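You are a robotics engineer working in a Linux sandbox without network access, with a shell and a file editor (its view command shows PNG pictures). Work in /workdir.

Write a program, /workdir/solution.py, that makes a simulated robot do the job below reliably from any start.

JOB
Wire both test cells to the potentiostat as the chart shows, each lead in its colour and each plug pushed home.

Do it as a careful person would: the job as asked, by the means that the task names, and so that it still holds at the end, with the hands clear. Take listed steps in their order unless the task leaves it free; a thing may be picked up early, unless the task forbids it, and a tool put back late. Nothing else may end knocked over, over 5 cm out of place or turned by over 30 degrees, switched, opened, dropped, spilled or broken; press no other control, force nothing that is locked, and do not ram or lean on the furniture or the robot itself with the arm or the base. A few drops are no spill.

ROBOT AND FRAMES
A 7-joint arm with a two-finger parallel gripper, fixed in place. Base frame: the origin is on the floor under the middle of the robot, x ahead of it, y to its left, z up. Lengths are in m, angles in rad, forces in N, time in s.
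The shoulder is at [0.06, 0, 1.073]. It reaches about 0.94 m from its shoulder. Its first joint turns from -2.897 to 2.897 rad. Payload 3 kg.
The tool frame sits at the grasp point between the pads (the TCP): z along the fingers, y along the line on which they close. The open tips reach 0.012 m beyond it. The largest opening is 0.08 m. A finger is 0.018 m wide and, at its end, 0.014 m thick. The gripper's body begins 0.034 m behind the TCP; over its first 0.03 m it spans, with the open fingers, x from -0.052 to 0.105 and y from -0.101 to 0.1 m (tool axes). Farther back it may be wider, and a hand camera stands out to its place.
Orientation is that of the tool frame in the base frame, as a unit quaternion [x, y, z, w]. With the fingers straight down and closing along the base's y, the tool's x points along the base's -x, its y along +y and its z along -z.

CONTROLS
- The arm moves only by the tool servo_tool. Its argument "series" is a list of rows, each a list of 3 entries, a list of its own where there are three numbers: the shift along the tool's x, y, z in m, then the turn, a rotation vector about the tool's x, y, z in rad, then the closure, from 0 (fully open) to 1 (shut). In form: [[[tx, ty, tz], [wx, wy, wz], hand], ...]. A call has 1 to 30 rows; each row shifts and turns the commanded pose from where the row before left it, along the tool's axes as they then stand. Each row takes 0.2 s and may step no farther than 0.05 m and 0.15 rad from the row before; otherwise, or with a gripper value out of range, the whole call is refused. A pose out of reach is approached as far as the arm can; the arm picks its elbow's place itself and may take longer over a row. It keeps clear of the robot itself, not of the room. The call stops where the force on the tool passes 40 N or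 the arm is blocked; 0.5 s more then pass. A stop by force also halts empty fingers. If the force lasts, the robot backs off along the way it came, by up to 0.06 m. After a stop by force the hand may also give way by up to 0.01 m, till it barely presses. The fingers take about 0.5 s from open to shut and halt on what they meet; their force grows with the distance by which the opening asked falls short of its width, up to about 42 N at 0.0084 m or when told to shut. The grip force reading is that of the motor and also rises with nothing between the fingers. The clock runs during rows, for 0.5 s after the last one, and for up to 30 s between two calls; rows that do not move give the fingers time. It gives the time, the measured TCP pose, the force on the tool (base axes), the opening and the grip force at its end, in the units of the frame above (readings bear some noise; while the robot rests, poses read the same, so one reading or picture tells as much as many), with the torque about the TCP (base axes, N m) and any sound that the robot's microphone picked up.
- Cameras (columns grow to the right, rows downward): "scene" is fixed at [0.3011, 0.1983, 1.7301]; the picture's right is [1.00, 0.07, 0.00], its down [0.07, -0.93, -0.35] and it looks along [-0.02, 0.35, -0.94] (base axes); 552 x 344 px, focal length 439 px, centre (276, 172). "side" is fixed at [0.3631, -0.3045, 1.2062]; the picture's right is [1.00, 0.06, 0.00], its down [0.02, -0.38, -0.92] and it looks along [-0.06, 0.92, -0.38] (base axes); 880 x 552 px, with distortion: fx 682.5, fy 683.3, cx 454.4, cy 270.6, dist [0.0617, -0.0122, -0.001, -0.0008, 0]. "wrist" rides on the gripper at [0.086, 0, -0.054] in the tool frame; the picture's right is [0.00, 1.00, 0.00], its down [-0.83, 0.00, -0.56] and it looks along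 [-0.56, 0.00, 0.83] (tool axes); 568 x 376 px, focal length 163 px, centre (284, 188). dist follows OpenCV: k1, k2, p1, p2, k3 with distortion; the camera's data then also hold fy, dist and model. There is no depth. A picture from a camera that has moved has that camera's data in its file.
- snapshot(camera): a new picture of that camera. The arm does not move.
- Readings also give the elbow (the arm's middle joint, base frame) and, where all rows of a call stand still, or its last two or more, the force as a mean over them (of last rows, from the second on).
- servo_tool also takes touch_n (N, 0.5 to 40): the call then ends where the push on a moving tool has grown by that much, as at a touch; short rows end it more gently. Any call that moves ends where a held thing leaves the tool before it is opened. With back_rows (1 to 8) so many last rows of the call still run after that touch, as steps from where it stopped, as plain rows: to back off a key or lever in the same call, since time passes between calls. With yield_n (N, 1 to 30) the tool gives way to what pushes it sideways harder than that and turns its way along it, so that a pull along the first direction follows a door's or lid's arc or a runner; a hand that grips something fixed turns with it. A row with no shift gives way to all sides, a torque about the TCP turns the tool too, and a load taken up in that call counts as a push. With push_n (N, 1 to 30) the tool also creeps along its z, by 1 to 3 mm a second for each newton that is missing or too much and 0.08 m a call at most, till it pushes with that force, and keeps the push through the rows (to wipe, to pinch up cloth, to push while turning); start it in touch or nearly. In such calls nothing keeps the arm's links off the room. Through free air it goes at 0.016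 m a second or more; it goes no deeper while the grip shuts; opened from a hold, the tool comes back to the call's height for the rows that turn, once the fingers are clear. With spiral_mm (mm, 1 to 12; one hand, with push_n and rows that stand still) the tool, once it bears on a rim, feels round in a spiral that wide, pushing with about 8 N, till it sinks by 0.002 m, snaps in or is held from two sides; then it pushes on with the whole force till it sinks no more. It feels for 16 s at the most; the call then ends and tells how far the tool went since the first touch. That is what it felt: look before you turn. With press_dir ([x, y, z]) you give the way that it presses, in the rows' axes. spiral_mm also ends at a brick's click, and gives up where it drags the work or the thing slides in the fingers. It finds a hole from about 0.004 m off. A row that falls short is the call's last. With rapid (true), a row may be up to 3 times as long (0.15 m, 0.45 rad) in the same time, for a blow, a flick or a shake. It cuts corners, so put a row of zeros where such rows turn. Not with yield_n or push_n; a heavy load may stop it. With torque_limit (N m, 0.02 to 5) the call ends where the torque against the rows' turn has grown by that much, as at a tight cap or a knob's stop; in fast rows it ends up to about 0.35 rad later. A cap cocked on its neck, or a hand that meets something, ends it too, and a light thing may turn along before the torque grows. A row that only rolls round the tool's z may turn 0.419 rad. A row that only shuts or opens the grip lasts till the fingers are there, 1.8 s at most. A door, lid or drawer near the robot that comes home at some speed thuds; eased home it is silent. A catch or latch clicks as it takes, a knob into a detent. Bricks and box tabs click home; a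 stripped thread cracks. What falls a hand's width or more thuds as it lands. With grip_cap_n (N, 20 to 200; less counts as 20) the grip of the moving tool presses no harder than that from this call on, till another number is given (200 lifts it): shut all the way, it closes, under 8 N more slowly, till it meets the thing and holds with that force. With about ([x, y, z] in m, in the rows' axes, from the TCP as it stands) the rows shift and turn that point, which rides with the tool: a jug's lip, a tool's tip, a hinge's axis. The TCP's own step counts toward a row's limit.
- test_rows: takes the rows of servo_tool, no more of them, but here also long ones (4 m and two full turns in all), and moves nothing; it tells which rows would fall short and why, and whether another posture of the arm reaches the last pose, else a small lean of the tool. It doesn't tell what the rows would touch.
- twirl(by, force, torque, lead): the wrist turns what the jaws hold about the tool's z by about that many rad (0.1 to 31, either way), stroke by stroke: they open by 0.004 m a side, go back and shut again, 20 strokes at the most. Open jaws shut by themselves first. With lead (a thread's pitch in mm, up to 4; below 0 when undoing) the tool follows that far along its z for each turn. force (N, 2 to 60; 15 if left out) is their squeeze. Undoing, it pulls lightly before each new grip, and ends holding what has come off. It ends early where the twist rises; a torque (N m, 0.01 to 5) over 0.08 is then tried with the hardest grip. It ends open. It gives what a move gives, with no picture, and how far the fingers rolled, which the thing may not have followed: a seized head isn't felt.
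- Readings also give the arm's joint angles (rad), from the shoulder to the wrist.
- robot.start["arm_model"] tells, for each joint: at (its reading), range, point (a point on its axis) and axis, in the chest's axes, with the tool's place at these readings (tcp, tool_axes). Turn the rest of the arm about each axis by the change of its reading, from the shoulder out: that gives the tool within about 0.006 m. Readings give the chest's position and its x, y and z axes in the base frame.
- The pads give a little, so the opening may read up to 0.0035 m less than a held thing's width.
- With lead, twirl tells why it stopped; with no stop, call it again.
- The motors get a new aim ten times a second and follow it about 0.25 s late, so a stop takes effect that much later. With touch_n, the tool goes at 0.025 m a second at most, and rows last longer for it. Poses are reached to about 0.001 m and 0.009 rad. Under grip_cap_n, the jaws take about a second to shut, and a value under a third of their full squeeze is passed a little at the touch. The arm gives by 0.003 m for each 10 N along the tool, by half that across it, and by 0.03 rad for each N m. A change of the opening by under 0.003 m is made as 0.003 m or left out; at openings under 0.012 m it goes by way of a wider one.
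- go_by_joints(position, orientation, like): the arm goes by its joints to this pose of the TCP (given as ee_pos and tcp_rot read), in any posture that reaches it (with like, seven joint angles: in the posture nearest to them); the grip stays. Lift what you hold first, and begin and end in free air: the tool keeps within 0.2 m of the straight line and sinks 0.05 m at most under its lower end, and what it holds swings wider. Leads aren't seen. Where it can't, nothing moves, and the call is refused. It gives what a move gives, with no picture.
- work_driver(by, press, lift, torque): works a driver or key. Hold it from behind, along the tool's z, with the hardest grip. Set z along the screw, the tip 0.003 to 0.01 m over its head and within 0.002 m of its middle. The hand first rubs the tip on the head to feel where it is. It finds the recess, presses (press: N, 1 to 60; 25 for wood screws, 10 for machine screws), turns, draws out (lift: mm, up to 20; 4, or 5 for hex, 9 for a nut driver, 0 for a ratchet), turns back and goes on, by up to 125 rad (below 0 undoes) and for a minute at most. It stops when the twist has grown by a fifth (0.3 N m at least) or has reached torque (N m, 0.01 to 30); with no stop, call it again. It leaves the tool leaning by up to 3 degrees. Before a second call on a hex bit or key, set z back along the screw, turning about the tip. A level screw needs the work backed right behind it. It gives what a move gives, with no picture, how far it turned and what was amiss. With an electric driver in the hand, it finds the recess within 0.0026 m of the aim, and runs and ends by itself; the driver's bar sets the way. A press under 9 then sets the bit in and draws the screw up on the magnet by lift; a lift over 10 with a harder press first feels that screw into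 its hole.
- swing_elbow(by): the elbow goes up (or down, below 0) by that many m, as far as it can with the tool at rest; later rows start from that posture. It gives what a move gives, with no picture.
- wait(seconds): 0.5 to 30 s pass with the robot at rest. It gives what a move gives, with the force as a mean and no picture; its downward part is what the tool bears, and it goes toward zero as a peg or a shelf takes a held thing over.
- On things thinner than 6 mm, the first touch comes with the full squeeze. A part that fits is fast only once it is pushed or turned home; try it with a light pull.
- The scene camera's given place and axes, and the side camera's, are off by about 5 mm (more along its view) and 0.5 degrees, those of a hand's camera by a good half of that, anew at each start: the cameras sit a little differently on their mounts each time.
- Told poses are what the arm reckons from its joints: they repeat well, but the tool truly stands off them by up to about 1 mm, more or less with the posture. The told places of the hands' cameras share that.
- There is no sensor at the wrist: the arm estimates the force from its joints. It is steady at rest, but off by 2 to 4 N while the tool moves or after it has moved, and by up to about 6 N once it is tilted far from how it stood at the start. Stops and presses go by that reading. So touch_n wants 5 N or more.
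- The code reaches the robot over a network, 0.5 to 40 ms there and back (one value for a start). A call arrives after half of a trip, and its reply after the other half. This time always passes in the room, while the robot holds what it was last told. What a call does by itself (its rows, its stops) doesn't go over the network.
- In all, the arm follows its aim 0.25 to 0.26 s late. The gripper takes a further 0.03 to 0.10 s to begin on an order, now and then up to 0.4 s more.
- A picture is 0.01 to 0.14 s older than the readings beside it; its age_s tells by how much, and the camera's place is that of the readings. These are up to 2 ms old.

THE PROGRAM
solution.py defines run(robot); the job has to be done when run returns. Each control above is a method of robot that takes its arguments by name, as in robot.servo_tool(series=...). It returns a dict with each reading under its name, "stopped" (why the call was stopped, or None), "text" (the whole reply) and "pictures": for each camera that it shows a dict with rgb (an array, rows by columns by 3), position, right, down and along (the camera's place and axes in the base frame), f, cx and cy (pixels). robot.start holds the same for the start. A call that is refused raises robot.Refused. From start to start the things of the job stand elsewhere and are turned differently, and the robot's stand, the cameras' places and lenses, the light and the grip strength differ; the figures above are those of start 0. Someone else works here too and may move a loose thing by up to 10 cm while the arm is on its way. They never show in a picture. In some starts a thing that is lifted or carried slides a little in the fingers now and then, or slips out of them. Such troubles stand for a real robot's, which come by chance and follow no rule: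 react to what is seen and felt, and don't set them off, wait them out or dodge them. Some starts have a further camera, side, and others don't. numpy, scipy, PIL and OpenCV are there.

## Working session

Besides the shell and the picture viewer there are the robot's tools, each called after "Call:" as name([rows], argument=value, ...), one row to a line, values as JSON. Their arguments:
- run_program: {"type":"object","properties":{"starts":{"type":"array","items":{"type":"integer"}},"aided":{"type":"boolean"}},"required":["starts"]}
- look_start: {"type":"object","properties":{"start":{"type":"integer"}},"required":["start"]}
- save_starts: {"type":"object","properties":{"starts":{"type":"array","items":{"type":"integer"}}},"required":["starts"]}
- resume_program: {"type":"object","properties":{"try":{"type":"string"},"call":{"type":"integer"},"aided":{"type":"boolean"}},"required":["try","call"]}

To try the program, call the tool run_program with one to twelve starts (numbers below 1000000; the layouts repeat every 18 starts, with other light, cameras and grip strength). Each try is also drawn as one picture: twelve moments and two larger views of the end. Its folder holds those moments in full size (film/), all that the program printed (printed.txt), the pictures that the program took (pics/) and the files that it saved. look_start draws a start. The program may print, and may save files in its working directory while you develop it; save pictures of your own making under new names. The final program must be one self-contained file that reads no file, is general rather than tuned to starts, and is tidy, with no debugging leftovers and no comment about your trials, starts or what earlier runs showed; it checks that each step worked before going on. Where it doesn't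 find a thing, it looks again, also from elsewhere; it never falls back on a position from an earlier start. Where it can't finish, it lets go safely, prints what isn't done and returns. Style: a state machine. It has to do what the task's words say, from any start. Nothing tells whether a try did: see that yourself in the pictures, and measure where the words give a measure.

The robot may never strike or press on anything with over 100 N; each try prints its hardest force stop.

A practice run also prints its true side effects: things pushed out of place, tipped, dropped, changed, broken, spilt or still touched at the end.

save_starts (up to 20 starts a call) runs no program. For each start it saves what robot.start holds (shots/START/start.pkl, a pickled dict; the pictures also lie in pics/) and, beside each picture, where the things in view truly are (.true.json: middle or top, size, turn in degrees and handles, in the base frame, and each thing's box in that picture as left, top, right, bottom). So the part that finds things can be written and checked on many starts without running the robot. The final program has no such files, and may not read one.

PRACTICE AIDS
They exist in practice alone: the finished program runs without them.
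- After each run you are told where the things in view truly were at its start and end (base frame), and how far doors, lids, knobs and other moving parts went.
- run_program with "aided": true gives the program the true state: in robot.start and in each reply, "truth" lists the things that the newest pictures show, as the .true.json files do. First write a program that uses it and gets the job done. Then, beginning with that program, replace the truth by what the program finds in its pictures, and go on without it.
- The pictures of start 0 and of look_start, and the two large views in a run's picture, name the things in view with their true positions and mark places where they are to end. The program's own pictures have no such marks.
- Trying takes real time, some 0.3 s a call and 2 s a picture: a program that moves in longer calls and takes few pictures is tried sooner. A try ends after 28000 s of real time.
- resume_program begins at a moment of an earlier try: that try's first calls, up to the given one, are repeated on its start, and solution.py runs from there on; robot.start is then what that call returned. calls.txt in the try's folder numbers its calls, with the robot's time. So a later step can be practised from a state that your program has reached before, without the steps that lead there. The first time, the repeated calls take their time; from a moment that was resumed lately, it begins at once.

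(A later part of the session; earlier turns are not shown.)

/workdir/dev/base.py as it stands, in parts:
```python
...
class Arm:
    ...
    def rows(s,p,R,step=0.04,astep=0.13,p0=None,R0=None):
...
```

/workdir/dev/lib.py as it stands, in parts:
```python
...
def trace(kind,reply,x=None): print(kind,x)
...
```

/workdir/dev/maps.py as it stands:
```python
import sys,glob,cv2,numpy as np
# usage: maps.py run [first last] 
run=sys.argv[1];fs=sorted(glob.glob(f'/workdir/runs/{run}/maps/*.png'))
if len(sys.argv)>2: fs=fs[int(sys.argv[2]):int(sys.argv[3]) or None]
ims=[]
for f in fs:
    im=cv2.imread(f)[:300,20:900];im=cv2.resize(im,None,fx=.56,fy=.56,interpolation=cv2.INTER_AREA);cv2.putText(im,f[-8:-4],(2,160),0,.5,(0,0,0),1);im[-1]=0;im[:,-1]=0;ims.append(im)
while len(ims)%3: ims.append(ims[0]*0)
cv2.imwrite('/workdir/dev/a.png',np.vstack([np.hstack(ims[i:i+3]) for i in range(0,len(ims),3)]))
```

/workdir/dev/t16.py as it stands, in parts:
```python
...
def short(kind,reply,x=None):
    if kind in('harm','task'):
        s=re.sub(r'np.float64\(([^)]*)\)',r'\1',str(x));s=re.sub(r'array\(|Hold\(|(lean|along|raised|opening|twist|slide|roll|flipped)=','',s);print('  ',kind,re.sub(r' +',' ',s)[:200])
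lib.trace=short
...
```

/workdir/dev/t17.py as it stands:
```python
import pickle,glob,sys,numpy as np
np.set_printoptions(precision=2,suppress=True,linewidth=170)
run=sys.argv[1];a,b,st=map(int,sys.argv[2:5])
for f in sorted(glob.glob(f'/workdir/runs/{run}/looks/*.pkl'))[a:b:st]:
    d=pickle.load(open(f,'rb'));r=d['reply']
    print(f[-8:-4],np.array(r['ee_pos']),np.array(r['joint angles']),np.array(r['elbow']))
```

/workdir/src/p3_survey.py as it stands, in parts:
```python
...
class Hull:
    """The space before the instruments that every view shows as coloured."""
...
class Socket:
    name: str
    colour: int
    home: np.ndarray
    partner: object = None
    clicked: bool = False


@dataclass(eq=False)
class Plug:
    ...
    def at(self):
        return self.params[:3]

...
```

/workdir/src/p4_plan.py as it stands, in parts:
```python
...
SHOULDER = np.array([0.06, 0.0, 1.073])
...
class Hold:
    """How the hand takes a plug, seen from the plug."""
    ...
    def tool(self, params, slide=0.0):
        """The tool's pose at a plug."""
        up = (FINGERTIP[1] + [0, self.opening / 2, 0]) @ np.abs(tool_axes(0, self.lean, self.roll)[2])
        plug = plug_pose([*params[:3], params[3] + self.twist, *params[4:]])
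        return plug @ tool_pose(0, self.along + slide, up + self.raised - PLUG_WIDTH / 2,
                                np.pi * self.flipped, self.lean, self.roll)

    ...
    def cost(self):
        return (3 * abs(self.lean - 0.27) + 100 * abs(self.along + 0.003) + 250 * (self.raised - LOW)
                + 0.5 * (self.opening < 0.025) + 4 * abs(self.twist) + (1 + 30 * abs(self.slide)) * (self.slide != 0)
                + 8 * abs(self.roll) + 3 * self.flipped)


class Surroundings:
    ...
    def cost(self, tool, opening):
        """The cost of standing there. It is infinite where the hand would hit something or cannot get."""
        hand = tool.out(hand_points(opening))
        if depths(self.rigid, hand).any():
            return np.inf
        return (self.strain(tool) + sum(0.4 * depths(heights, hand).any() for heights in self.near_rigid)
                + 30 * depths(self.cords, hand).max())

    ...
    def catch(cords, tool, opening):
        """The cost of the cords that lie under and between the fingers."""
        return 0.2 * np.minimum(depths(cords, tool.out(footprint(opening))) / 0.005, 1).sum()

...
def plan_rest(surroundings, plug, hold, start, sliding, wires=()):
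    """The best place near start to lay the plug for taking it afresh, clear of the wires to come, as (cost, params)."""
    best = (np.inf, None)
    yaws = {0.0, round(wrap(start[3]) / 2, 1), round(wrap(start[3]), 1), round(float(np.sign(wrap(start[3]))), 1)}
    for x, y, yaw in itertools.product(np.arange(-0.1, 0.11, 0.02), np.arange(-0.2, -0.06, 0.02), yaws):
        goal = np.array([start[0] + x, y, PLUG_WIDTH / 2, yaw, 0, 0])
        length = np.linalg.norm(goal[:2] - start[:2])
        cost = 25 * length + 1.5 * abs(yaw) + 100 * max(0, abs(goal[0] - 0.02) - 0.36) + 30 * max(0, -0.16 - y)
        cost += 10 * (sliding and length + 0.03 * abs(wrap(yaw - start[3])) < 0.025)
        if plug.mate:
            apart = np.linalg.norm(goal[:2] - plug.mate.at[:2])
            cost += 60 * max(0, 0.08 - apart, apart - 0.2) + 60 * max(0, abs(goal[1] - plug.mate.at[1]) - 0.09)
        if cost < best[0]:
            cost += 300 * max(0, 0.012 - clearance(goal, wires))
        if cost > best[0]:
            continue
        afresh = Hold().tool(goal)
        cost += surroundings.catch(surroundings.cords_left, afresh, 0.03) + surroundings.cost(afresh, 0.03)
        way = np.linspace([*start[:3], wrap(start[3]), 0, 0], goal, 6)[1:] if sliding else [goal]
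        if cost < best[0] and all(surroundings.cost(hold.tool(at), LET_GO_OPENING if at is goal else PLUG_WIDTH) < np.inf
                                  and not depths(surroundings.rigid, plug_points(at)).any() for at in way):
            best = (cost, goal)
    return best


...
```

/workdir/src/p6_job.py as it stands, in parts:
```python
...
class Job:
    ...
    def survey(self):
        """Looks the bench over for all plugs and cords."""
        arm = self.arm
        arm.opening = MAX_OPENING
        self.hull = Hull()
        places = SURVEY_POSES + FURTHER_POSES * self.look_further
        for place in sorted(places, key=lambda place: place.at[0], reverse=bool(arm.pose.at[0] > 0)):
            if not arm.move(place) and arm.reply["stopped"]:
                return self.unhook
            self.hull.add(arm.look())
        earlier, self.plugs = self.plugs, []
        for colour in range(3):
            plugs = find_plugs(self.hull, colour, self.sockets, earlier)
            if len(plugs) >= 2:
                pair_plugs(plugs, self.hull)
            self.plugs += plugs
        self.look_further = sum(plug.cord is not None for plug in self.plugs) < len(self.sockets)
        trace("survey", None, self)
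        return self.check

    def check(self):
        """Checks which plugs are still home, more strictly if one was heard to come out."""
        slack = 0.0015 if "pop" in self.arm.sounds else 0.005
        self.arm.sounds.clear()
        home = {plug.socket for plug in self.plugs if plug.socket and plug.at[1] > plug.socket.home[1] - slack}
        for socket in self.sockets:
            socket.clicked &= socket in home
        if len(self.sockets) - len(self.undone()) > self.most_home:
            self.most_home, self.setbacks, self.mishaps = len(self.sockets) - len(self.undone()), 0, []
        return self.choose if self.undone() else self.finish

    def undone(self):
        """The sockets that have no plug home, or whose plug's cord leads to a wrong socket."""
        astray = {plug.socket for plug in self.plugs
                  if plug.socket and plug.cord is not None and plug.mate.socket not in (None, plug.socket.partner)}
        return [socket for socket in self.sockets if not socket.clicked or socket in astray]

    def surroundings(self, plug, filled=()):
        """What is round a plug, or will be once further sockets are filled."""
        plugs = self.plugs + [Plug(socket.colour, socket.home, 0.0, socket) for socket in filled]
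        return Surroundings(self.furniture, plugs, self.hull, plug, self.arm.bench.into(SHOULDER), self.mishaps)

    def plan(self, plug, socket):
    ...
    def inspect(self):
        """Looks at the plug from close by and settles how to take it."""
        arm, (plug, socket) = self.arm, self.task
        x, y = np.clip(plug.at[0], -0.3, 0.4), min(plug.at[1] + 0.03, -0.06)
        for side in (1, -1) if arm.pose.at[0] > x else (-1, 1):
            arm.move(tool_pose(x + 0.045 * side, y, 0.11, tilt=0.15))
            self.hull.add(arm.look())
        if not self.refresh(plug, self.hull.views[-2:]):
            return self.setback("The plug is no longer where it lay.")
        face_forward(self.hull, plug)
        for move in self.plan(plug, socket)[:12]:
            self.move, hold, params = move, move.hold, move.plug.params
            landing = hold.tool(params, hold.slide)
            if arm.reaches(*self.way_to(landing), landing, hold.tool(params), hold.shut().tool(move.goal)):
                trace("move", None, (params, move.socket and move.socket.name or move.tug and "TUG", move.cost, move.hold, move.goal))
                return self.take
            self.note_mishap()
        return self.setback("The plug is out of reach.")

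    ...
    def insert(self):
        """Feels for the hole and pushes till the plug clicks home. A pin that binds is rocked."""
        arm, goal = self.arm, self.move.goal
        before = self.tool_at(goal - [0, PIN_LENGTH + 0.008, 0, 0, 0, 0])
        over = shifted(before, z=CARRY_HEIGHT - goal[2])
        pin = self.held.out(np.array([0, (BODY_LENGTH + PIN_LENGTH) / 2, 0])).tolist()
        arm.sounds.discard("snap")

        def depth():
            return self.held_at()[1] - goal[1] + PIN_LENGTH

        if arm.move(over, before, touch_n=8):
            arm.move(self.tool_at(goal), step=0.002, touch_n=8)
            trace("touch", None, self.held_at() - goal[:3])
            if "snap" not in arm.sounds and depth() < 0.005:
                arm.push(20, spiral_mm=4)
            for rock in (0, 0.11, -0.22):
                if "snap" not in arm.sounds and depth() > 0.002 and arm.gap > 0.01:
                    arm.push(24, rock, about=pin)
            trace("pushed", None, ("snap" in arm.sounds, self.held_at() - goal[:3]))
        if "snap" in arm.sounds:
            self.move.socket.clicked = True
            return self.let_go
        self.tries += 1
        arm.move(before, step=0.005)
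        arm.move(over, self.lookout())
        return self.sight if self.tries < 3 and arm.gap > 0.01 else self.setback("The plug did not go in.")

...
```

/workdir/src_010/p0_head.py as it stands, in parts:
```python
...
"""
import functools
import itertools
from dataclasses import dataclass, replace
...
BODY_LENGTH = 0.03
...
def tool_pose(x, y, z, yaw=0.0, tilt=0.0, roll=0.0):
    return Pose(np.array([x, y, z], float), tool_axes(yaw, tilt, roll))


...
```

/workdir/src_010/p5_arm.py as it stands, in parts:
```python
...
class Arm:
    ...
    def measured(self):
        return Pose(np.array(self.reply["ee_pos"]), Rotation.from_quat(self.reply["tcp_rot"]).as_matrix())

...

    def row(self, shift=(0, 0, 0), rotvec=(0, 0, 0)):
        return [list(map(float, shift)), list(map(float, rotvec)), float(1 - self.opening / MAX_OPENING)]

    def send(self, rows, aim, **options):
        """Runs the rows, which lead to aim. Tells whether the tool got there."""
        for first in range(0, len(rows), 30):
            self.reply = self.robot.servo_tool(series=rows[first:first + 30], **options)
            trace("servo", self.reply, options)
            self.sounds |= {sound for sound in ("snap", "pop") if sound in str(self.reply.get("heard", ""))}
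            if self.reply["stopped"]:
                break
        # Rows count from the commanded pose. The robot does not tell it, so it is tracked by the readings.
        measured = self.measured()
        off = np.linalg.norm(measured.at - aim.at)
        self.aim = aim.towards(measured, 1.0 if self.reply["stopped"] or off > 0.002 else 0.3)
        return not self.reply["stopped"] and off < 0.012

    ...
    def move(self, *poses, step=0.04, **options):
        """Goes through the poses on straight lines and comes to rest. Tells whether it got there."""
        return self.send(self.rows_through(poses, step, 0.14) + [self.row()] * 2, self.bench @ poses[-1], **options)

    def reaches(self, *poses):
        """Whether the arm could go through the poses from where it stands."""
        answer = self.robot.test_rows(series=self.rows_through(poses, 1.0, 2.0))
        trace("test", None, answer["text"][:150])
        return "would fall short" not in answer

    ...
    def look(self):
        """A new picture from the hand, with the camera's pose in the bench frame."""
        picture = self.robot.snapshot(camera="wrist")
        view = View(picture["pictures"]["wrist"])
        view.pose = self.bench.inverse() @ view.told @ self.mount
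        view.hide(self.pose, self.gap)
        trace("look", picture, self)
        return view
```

```bash
cd /workdir && python - <<'E'
def sub(p,old,new,n=1):
    s=open(p).read();assert s.count(old)==n,(p,old,s.count(old));open(p,'w').write(s.replace(old,new))
p='src/p5_arm.py'
sub(p,'''            self.reply = self.robot.servo_tool(series=rows[first:first + 30], **options)
            trace("servo", self.reply, options)
            self.sounds |= {sound for sound in ("snap", "pop") if sound in str(self.reply.get("heard", ""))}
''','''            self.reply = self.listen(self.robot.servo_tool(series=rows[first:first + 30], **options))
            trace("servo", self.reply, options)
''')
sub(p,'''    def row(self, shift''','''    def listen(self, reply):
        self.sounds |= {sound for sound in ("snap", "pop") if sound in str(reply.get("heard", ""))}
        return reply

    def row(self, shift''')
sub(p,'''        picture = self.robot.snapshot(camera="wrist")
''','''        picture = self.listen(self.robot.snapshot(camera="wrist"))
''')
sub(p,'''    def reaches(self, *poses):
''','''    def unwind(self, place):
        """Brings the elbow, which drifts aside over many moves, back upright at a place in free air."""
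        if abs(self.reply["joint angles"][2]) < 0.5:
            return
        self.move(place)
        target = self.bench @ place
        x, y, _ = target.at - SHOULDER
        upright = [float(np.arctan2(y, x)), 0.3, 0.0, 2.1, 0.0, 0.8, self.reply["joint angles"][6]]
        with contextlib.suppress(self.robot.Refused):
            self.reply = self.listen(self.robot.go_by_joints(
                position=target.at.tolist(), orientation=Rotation.from_matrix(target.axes).as_quat().tolist(), like=upright))
            trace("servo", self.reply, {"joints": self.reply["joint angles"]})
            self.aim = self.measured()

    def reaches(self, *poses):
''')
sub('src/p0_head.py','import functools\n','import contextlib\nimport functools\n')
p='src/p3_survey.py'
sub(p,'''    clicked: bool = False
''','''    clicked: bool = False
    depth: float = -BODY_LENGTH / 2     # where the middle of its plug was last seen
''')
p='src/p6_job.py'
sub(p,'''        self.hull = Hull()
''','''        arm.unwind(tool_pose(0, -0.18, 0.2))
        self.hull = Hull()
''')
s=open(p).read();old=s[s.index('    def check(self):'):s.index('    def surroundings(')]
sub(p,old,'''    def check(self):
        """Checks that the plugs are still home. One that was heard to come out is the one that has moved most."""
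        seated = {plug.socket: plug for plug in self.plugs if plug.socket}
        moved = {socket: socket.depth - seated[socket].at[1] if socket in seated else np.inf
                 for socket in self.sockets if socket.clicked}
        for socket, distance in moved.items():
            if "pop" in self.arm.sounds:
                socket.clicked = distance < min(max(moved.values()), 0.0035)
            elif socket in seated and seated[socket].share > 0.5:
                socket.clicked, socket.depth = distance < 0.006, seated[socket].at[1]
        self.arm.sounds.clear()
        if len(self.sockets) - len(self.undone()) > self.most_home:
            self.most_home, self.setbacks, self.mishaps = len(self.sockets) - len(self.undone()), 0, []
        return self.choose if self.undone() else self.finish

    def undone(self):
        """The sockets that have no plug home, or whose plug's cord leads to a wrong socket."""
        done = {plug.socket for plug in self.plugs if plug.socket and plug.socket.clicked
                and (plug.cord is None or plug.mate.socket in (None, plug.socket.partner))}
        return [socket for socket in self.sockets if socket not in done]

''')
sub(p,'''            self.move.socket.clicked = True
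''','''            self.move.socket.clicked, self.move.socket.depth = True, goal[1]
''')
E
python dev/mkresume.py 010_start8 && dev/mk.sh dev/resume.py; wc -l runs/012_start8/calls.txt; grep "\[47\]\|\[48\]\|\[49\]" runs/012_start8/trace.txt | cut -c1-100; sed -n '450,460p' runs/012_start8/calls.txt
```

```text
687 runs/012_start8/calls.txt
  [47] t804.2 p[0.3754, 0.2181, 0.7507] F[2.3, -1.0, 1.2] [2.26, -1.02, 1.2] gap0.0265   
  [48] t809.6 p[0.3749, 0.2183, 0.8446] F[0.9, -0.9, 0.9] [0.85, -0.89, 1.01] gap0.0265  {'touch_n':
  [49] t811.8 p[0.4251, -0.0054, 0.8847] F[0.8, -0.9, -0.3] [0.86, -1.25, -0.19] gap0.0801   
450 793.0 s snapshot
451 794.1 s servo_tool
452 798.0 s servo_tool
453 798.9 s servo_tool
454 803.3 s servo_tool
455 804.2 s servo_tool
456 809.6 s servo_tool
457 811.8 s servo_tool
458 811.8 s snapshot
459 813.8 s servo_tool
460 813.8 s snapshot
```

Call:
resume_program(try="012_start8", call=456, aided=true)

```text
start 8: the program ran to its end; ended at 999 s after 119 calls; force stops 0; side effects: none; picture: runs/013_start8/film.png
truly, at the start (base frame, m): green lead middle [0.434, 0.536, 0.74]; green plug middle [0.545, 0.52, 0.743], turned -114.0 degrees; green plug middle [0.52, 0.465, 0.743], turned -114.0 degrees; blue lead middle [0.406, 0.392, 0.739]; blue plug middle [0.518, 0.4, 0.743], turned -102.0 degrees; blue plug middle [0.506, 0.341, 0.743], turned -102.0 degrees; red lead middle [0.367, 0.554, 0.739]; red plug middle [0.44, 0.639, 0.743], turned -56.0 degrees; red plug middle [0.474, 0.589, 0.743], turned -56.0 degrees; green lead middle [0.402, 0.058, 0.739]; green plug middle [0.51, 0.028, 0.743], turned -122.0 degrees; green plug middle [0.479, -0.023, 0.743], turned -122.0 degrees; blue lead middle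 [0.434, 0.231, 0.74]; blue plug middle [0.538, 0.28, 0.743], turned -78.0 degrees; blue plug middle [0.542, 0.224, 0.743], turned -76.0 degrees; red lead middle [0.446, 0.159, 0.74]
truly, at the end (base frame, m): green lead middle [0.513, 0.507, 0.757]; green plug middle [0.613, 0.58, 0.78], turned -90.0 degrees; green plug middle [0.613, 0.435, 0.78], turned -90.0 degrees; blue lead middle [0.525, 0.508, 0.761]; blue plug middle [0.613, 0.62, 0.78], turned -90.0 degrees; blue plug middle [0.613, 0.395, 0.78], turned -90.0 degrees; red lead middle [0.52, 0.45, 0.77]; red plug middle [0.613, 0.355, 0.78], turned -90.0 degrees; red plug middle [0.613, 0.54, 0.78], turned -90.0 degrees; green lead middle [0.537, 0.182, 0.764]; green plug middle [0.613, 0.09, 0.78], turned -90.0 degrees; green plug middle [0.613, 0.275, 0.78], turned -90.0 degrees; blue lead middle [0.522, 0.119, 0.768]; blue plug middle [0.613, 0.235, 0.78], turned -90.0 degrees; blue plug middle [0.613, 0.01, 0.78], turned -90.0 degrees; red lead middle [0.512, 0.126, 0.76]
A plug had to be drawn clear first.
A plug had to be drawn clear first.
A plug had to be drawn clear first.
Both cells are wired and all plugs are home.
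```

```bash
cd /workdir; grep -E "^(move|SETBACK|held|touch|pushed|survey|task|test)|joints|plug 2.*None" runs/013_start8/trace.txt | sed -E 's/np.float64\(([^)]*)\)/\1/g; s/array\(//g; s/Hold\(//; s/(lean|along|raised|opening|twist|slide|roll|flipped)=//g; s/ +/ /g; s/([0-9]\.[0-9]{4})[0-9]+/\1/g' | cut -c1-200 | head -60; cd dev; python t17.py 013_start8 0 50 3;  python maps.py 013_start8
```

```text
 [2] t814.0 p[0.4442, 0.3145, 0.9349] F[0.9, -0.9, -0.5] gap0.0801 {'joints': [0.873, 0.056, -0.187, 2.393, 0.017, 0.695, 0.675]} 
survey [14] real 132
 plug 2 [ 0.154 -0.1863 0.0088 -1.2539 -0.0505 -0.0002] 0.83 None
task ([ 0.154 , -0.1863, 0.0088, -1.2539, -0.0505, -0.0002]), 'blue socket 12', (10.99, 0.25, -0.014, 0.0015, 0.034, 0.2, 0.0, 0, False), [ 0.094, -0.14 , 0.008, 0. , 0. , 0. ]), False))
task ([ 0.1539, -0.1862, 0.008 , -1.2365, 0. , -0. ]), 'blue socket 12', (10.81, 0.25, -0.014, 0.0015, 0.034, 0.2, 0.0, 0, False), [ 0.1739, -0.12 , 0.008 , 0. , 0. , 0. ]), False))
test every row is in reach
move ([ 0.1539, -0.1862, 0.008 , -1.2365, 0. , -0. ]), False, 10.8054, 0.25, -0.014, 0.0015, 0.034, 0.2, 0.0, 0, False), [ 0.1739, -0.12 , 0.008 , 0. , 0. , 0. ]))
SETBACK A plug had to be drawn clear first.
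survey [38] real 188
 plug 2 [ 0.1768 -0.1167 0.0091 -0.3832 -0.0241 -0.0001] 0.79 None
task ([ 0.1768, -0.1167, 0.0091, -0.3832, -0.0241, -0.0001]), 'blue socket 12', (9.39, 0.25, -0.003, 0.0015, 0.023, 0, 0.0, 0, False), [ 0.1768, -0.14 , 0.008 , 0. , 0. , 0. ]), False))
task ([ 0.1763, -0.1165, 0.008 , -0.3918, 0. , 0. ]), 'blue socket 12', (8.8, 0.25, -0.003, 0.0015, 0.023, 0, 0.0, 0, False), [ 0.1963, -0.1 , 0.008 , 0. , 0. , 0. ]), False))
test every row is in reach
move ([ 0.1763, -0.1165, 0.008 , -0.3918, 0. , 0. ]), False, 8.7990, 0.25, -0.003, 0.0015, 0.023, 0, 0.0, 0, False), [ 0.1963, -0.1 , 0.008 , 0. , 0. , 0. ]))
SETBACK A plug had to be drawn clear first.
survey [62] real 245
 plug 2 [ 0.1949 -0.0968 0.0089 -0.3058 -0.0281 0.0002] 0.7 None
task ([ 0.1949, -0.0968, 0.0089, -0.3058, -0.0281, 0.0002]), 'blue socket 12', (9.33, 0.25, -0.026, 0.0015, 0.03, 0, 0.0, 0, False), [ 0.1949, -0.12 , 0.008 , 0. , 0. , 0. ]), False))
task ([ 0.1939, -0.097 , 0.008 , -0.2902, 0. , 0. ]), 'blue socket 12', (9.38, 0.25, -0.026, 0.0015, 0.03, 0, 0.0, 0, False), [ 0.1939, -0.12 , 0.008 , 0. , 0. , 0. ]), False))
test every row is in reach
move ([ 0.1939, -0.097 , 0.008 , -0.2902, 0. , 0. ]), False, 9.3797, 0.25, -0.026, 0.0015, 0.03, 0, 0.0, 0, False), [ 0.1939, -0.12 , 0.008 , 0. , 0. , 0. ]))
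SETBACK A plug had to be drawn clear first.
survey [86] real 298
 plug 2 [ 0.199 -0.1177 0.0089 -0.5102 -0.0149 -0.0002] 0.87 None
task ([ 0.199 , -0.1177, 0.0089, -0.5102, -0.0149, -0.0002]), 'blue socket 12', (2.96, 0.25, -0.011, 0.0015, 0.03, 0, 0.0, 0.0, False), [ 0.3044, -0.0151, 0.0451, 0. , 0. , 0.3 ]), False))
task ([ 0.1985, -0.1177, 0.008 , -0.4893, 0. , 0. ]), 'blue socket 12', (2.96, 0.25, -0.011, 0.0015, 0.03, 0, 0.0, 0.0, False), [ 0.3044, -0.0151, 0.0451, 0. , 0. , 0.3 ]), False))
test every row is in reach
move ([ 0.1985, -0.1177, 0.008 , -0.4893, 0. , 0. ]), 'blue socket 12', 2.96, 0.25, -0.011, 0.0015, 0.03, 0, 0.0, 0.0, False), [ 0.3044, -0.0151, 0.0451, 0. , 0. , 0.3 ]))
held ([ 0.0008, 0.0004, 0.0001, -0.0105, -0.0011, 0.0095]), 0.8165)
touch [ 0.0006 -0.0046 0.0001]
pushed (True, [ 0.0002, 0.0012, -0.0007]))
survey [115] real 377
0004 [ 0.43 -0.01  0.88] [ 0.46 -0.18 -0.52  2.83 -0.19  0.48  0.12] [ 0.09 -0.03  1.4 ]
0010 [0.41 0.41 0.88] [ 0.99  0.28 -0.13  2.24  0.05  0.63  0.83] [0.16 0.13 1.35]
0016 [0.47 0.21 0.85] [ 0.8   0.17 -0.32  2.63 -0.08  0.22  0.56] [0.17 0.08 1.37]
0028 [ 0.42 -0.01  0.89] [ 0.07 -0.16 -0.09  2.84 -0.04  0.46  0.01] [ 0.09 -0.    1.4 ]
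0034 [0.41 0.42 0.89] [ 0.56  0.29  0.3   2.24 -0.14  0.63  0.96] [0.19 0.11 1.35]
0040 [0.54 0.18 0.84] [ 0.24  0.28  0.1   2.44 -0.27  0.29  0.6 ] [0.22 0.05 1.36]
0052 [ 0.42 -0.01  0.89] [-0.34 -0.17  0.35  2.84  0.13  0.47 -0.11] [0.09 0.02 1.4 ]
0058 [0.41 0.41 0.88] [ 0.19  0.35  0.67  2.23 -0.36  0.67  1.12] [0.22 0.08 1.35]
0064 [0.56 0.17 0.84] [-0.17  0.34  0.44  2.38 -0.53  0.35  0.72] [0.24 0.01 1.35]
0076 [ 0.42 -0.01  0.89] [-0.34 -0.17  0.35  2.83  0.14  0.47 -0.11] [0.09 0.02 1.4 ]
0082 [0.41 0.41 0.89] [ 0.19  0.35  0.67  2.23 -0.35  0.66  1.1 ] [0.22 0.08 1.35]
0088 [0.54 0.16 0.85] [-0.17  0.29  0.43  2.46 -0.53  0.31  0.74] [0.23 0.01 1.36]
0097 [0.55 0.05 0.82] [-0.3   0.34  0.28  2.49 -0.84  0.11  0.77] [ 0.24 -0.03  1.34]
0109 [0.41 0.22 0.88] [-0.65 -0.08  1.22  2.68  0.16  0.5   0.43] [0.11 0.06 1.39]
0115 [0.42 0.61 0.89] [ 0.45  0.87  0.76  1.51 -0.65  1.04  1.38] [0.29 0.17 1.23]
```

View /workdir/dev/a.png

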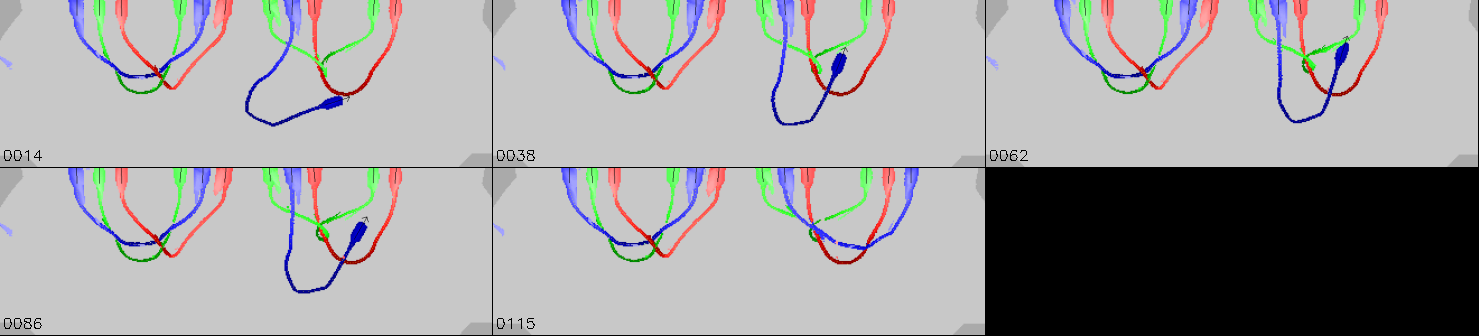

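```bash
cd /workdir && python - <<'E'
def sub(p,old,new,n=1):
    s=open(p).read();assert s.count(old)==n,(p,old,s.count(old));open(p,'w').write(s.replace(old,new))
p='src/p5_arm.py'
sub(p,'''    def unwind(self, place):
        """Brings the elbow, which drifts aside over many moves, back upright at a place in free air."""
        if abs(self.reply["joint angles"][2]) < 0.5:
            return
        self.move(place)
''','''    def unwind(self):
        """Brings the elbow, which drifts aside over many moves, back upright, high over the bench."""
        if abs(self.reply["joint angles"][2]) < 0.4:
            return
        place = tool_pose(-0.1, -0.17, 0.2)
        self.move(place)
''')
p='src/p6_job.py'
sub(p,'''        arm.unwind(tool_pose(0, -0.18, 0.2))
''','''        arm.unwind()
''')
sub(p,'''        x, y = np.clip(plug.at[0], -0.3, 0.4)''','''        arm.unwind()
        x, y = np.clip(plug.at[0], -0.3, 0.4)''')
p='src/p4_plan.py'
sub(p,'''        afresh = Hold().tool(goal)
        cost += surroundings.catch(surroundings.cords_left, afresh, 0.03) + surroundings.cost(afresh, 0.03)
''','''        for afresh in (Hold().tool(goal), Hold(along=-0.015).tool(goal)):
            cost += 0.5 * (surroundings.catch(surroundings.cords_left, afresh, 0.036) + surroundings.cost(afresh, 0.036))
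''')
E
dev/mk.sh
```

```text
(no output)
```

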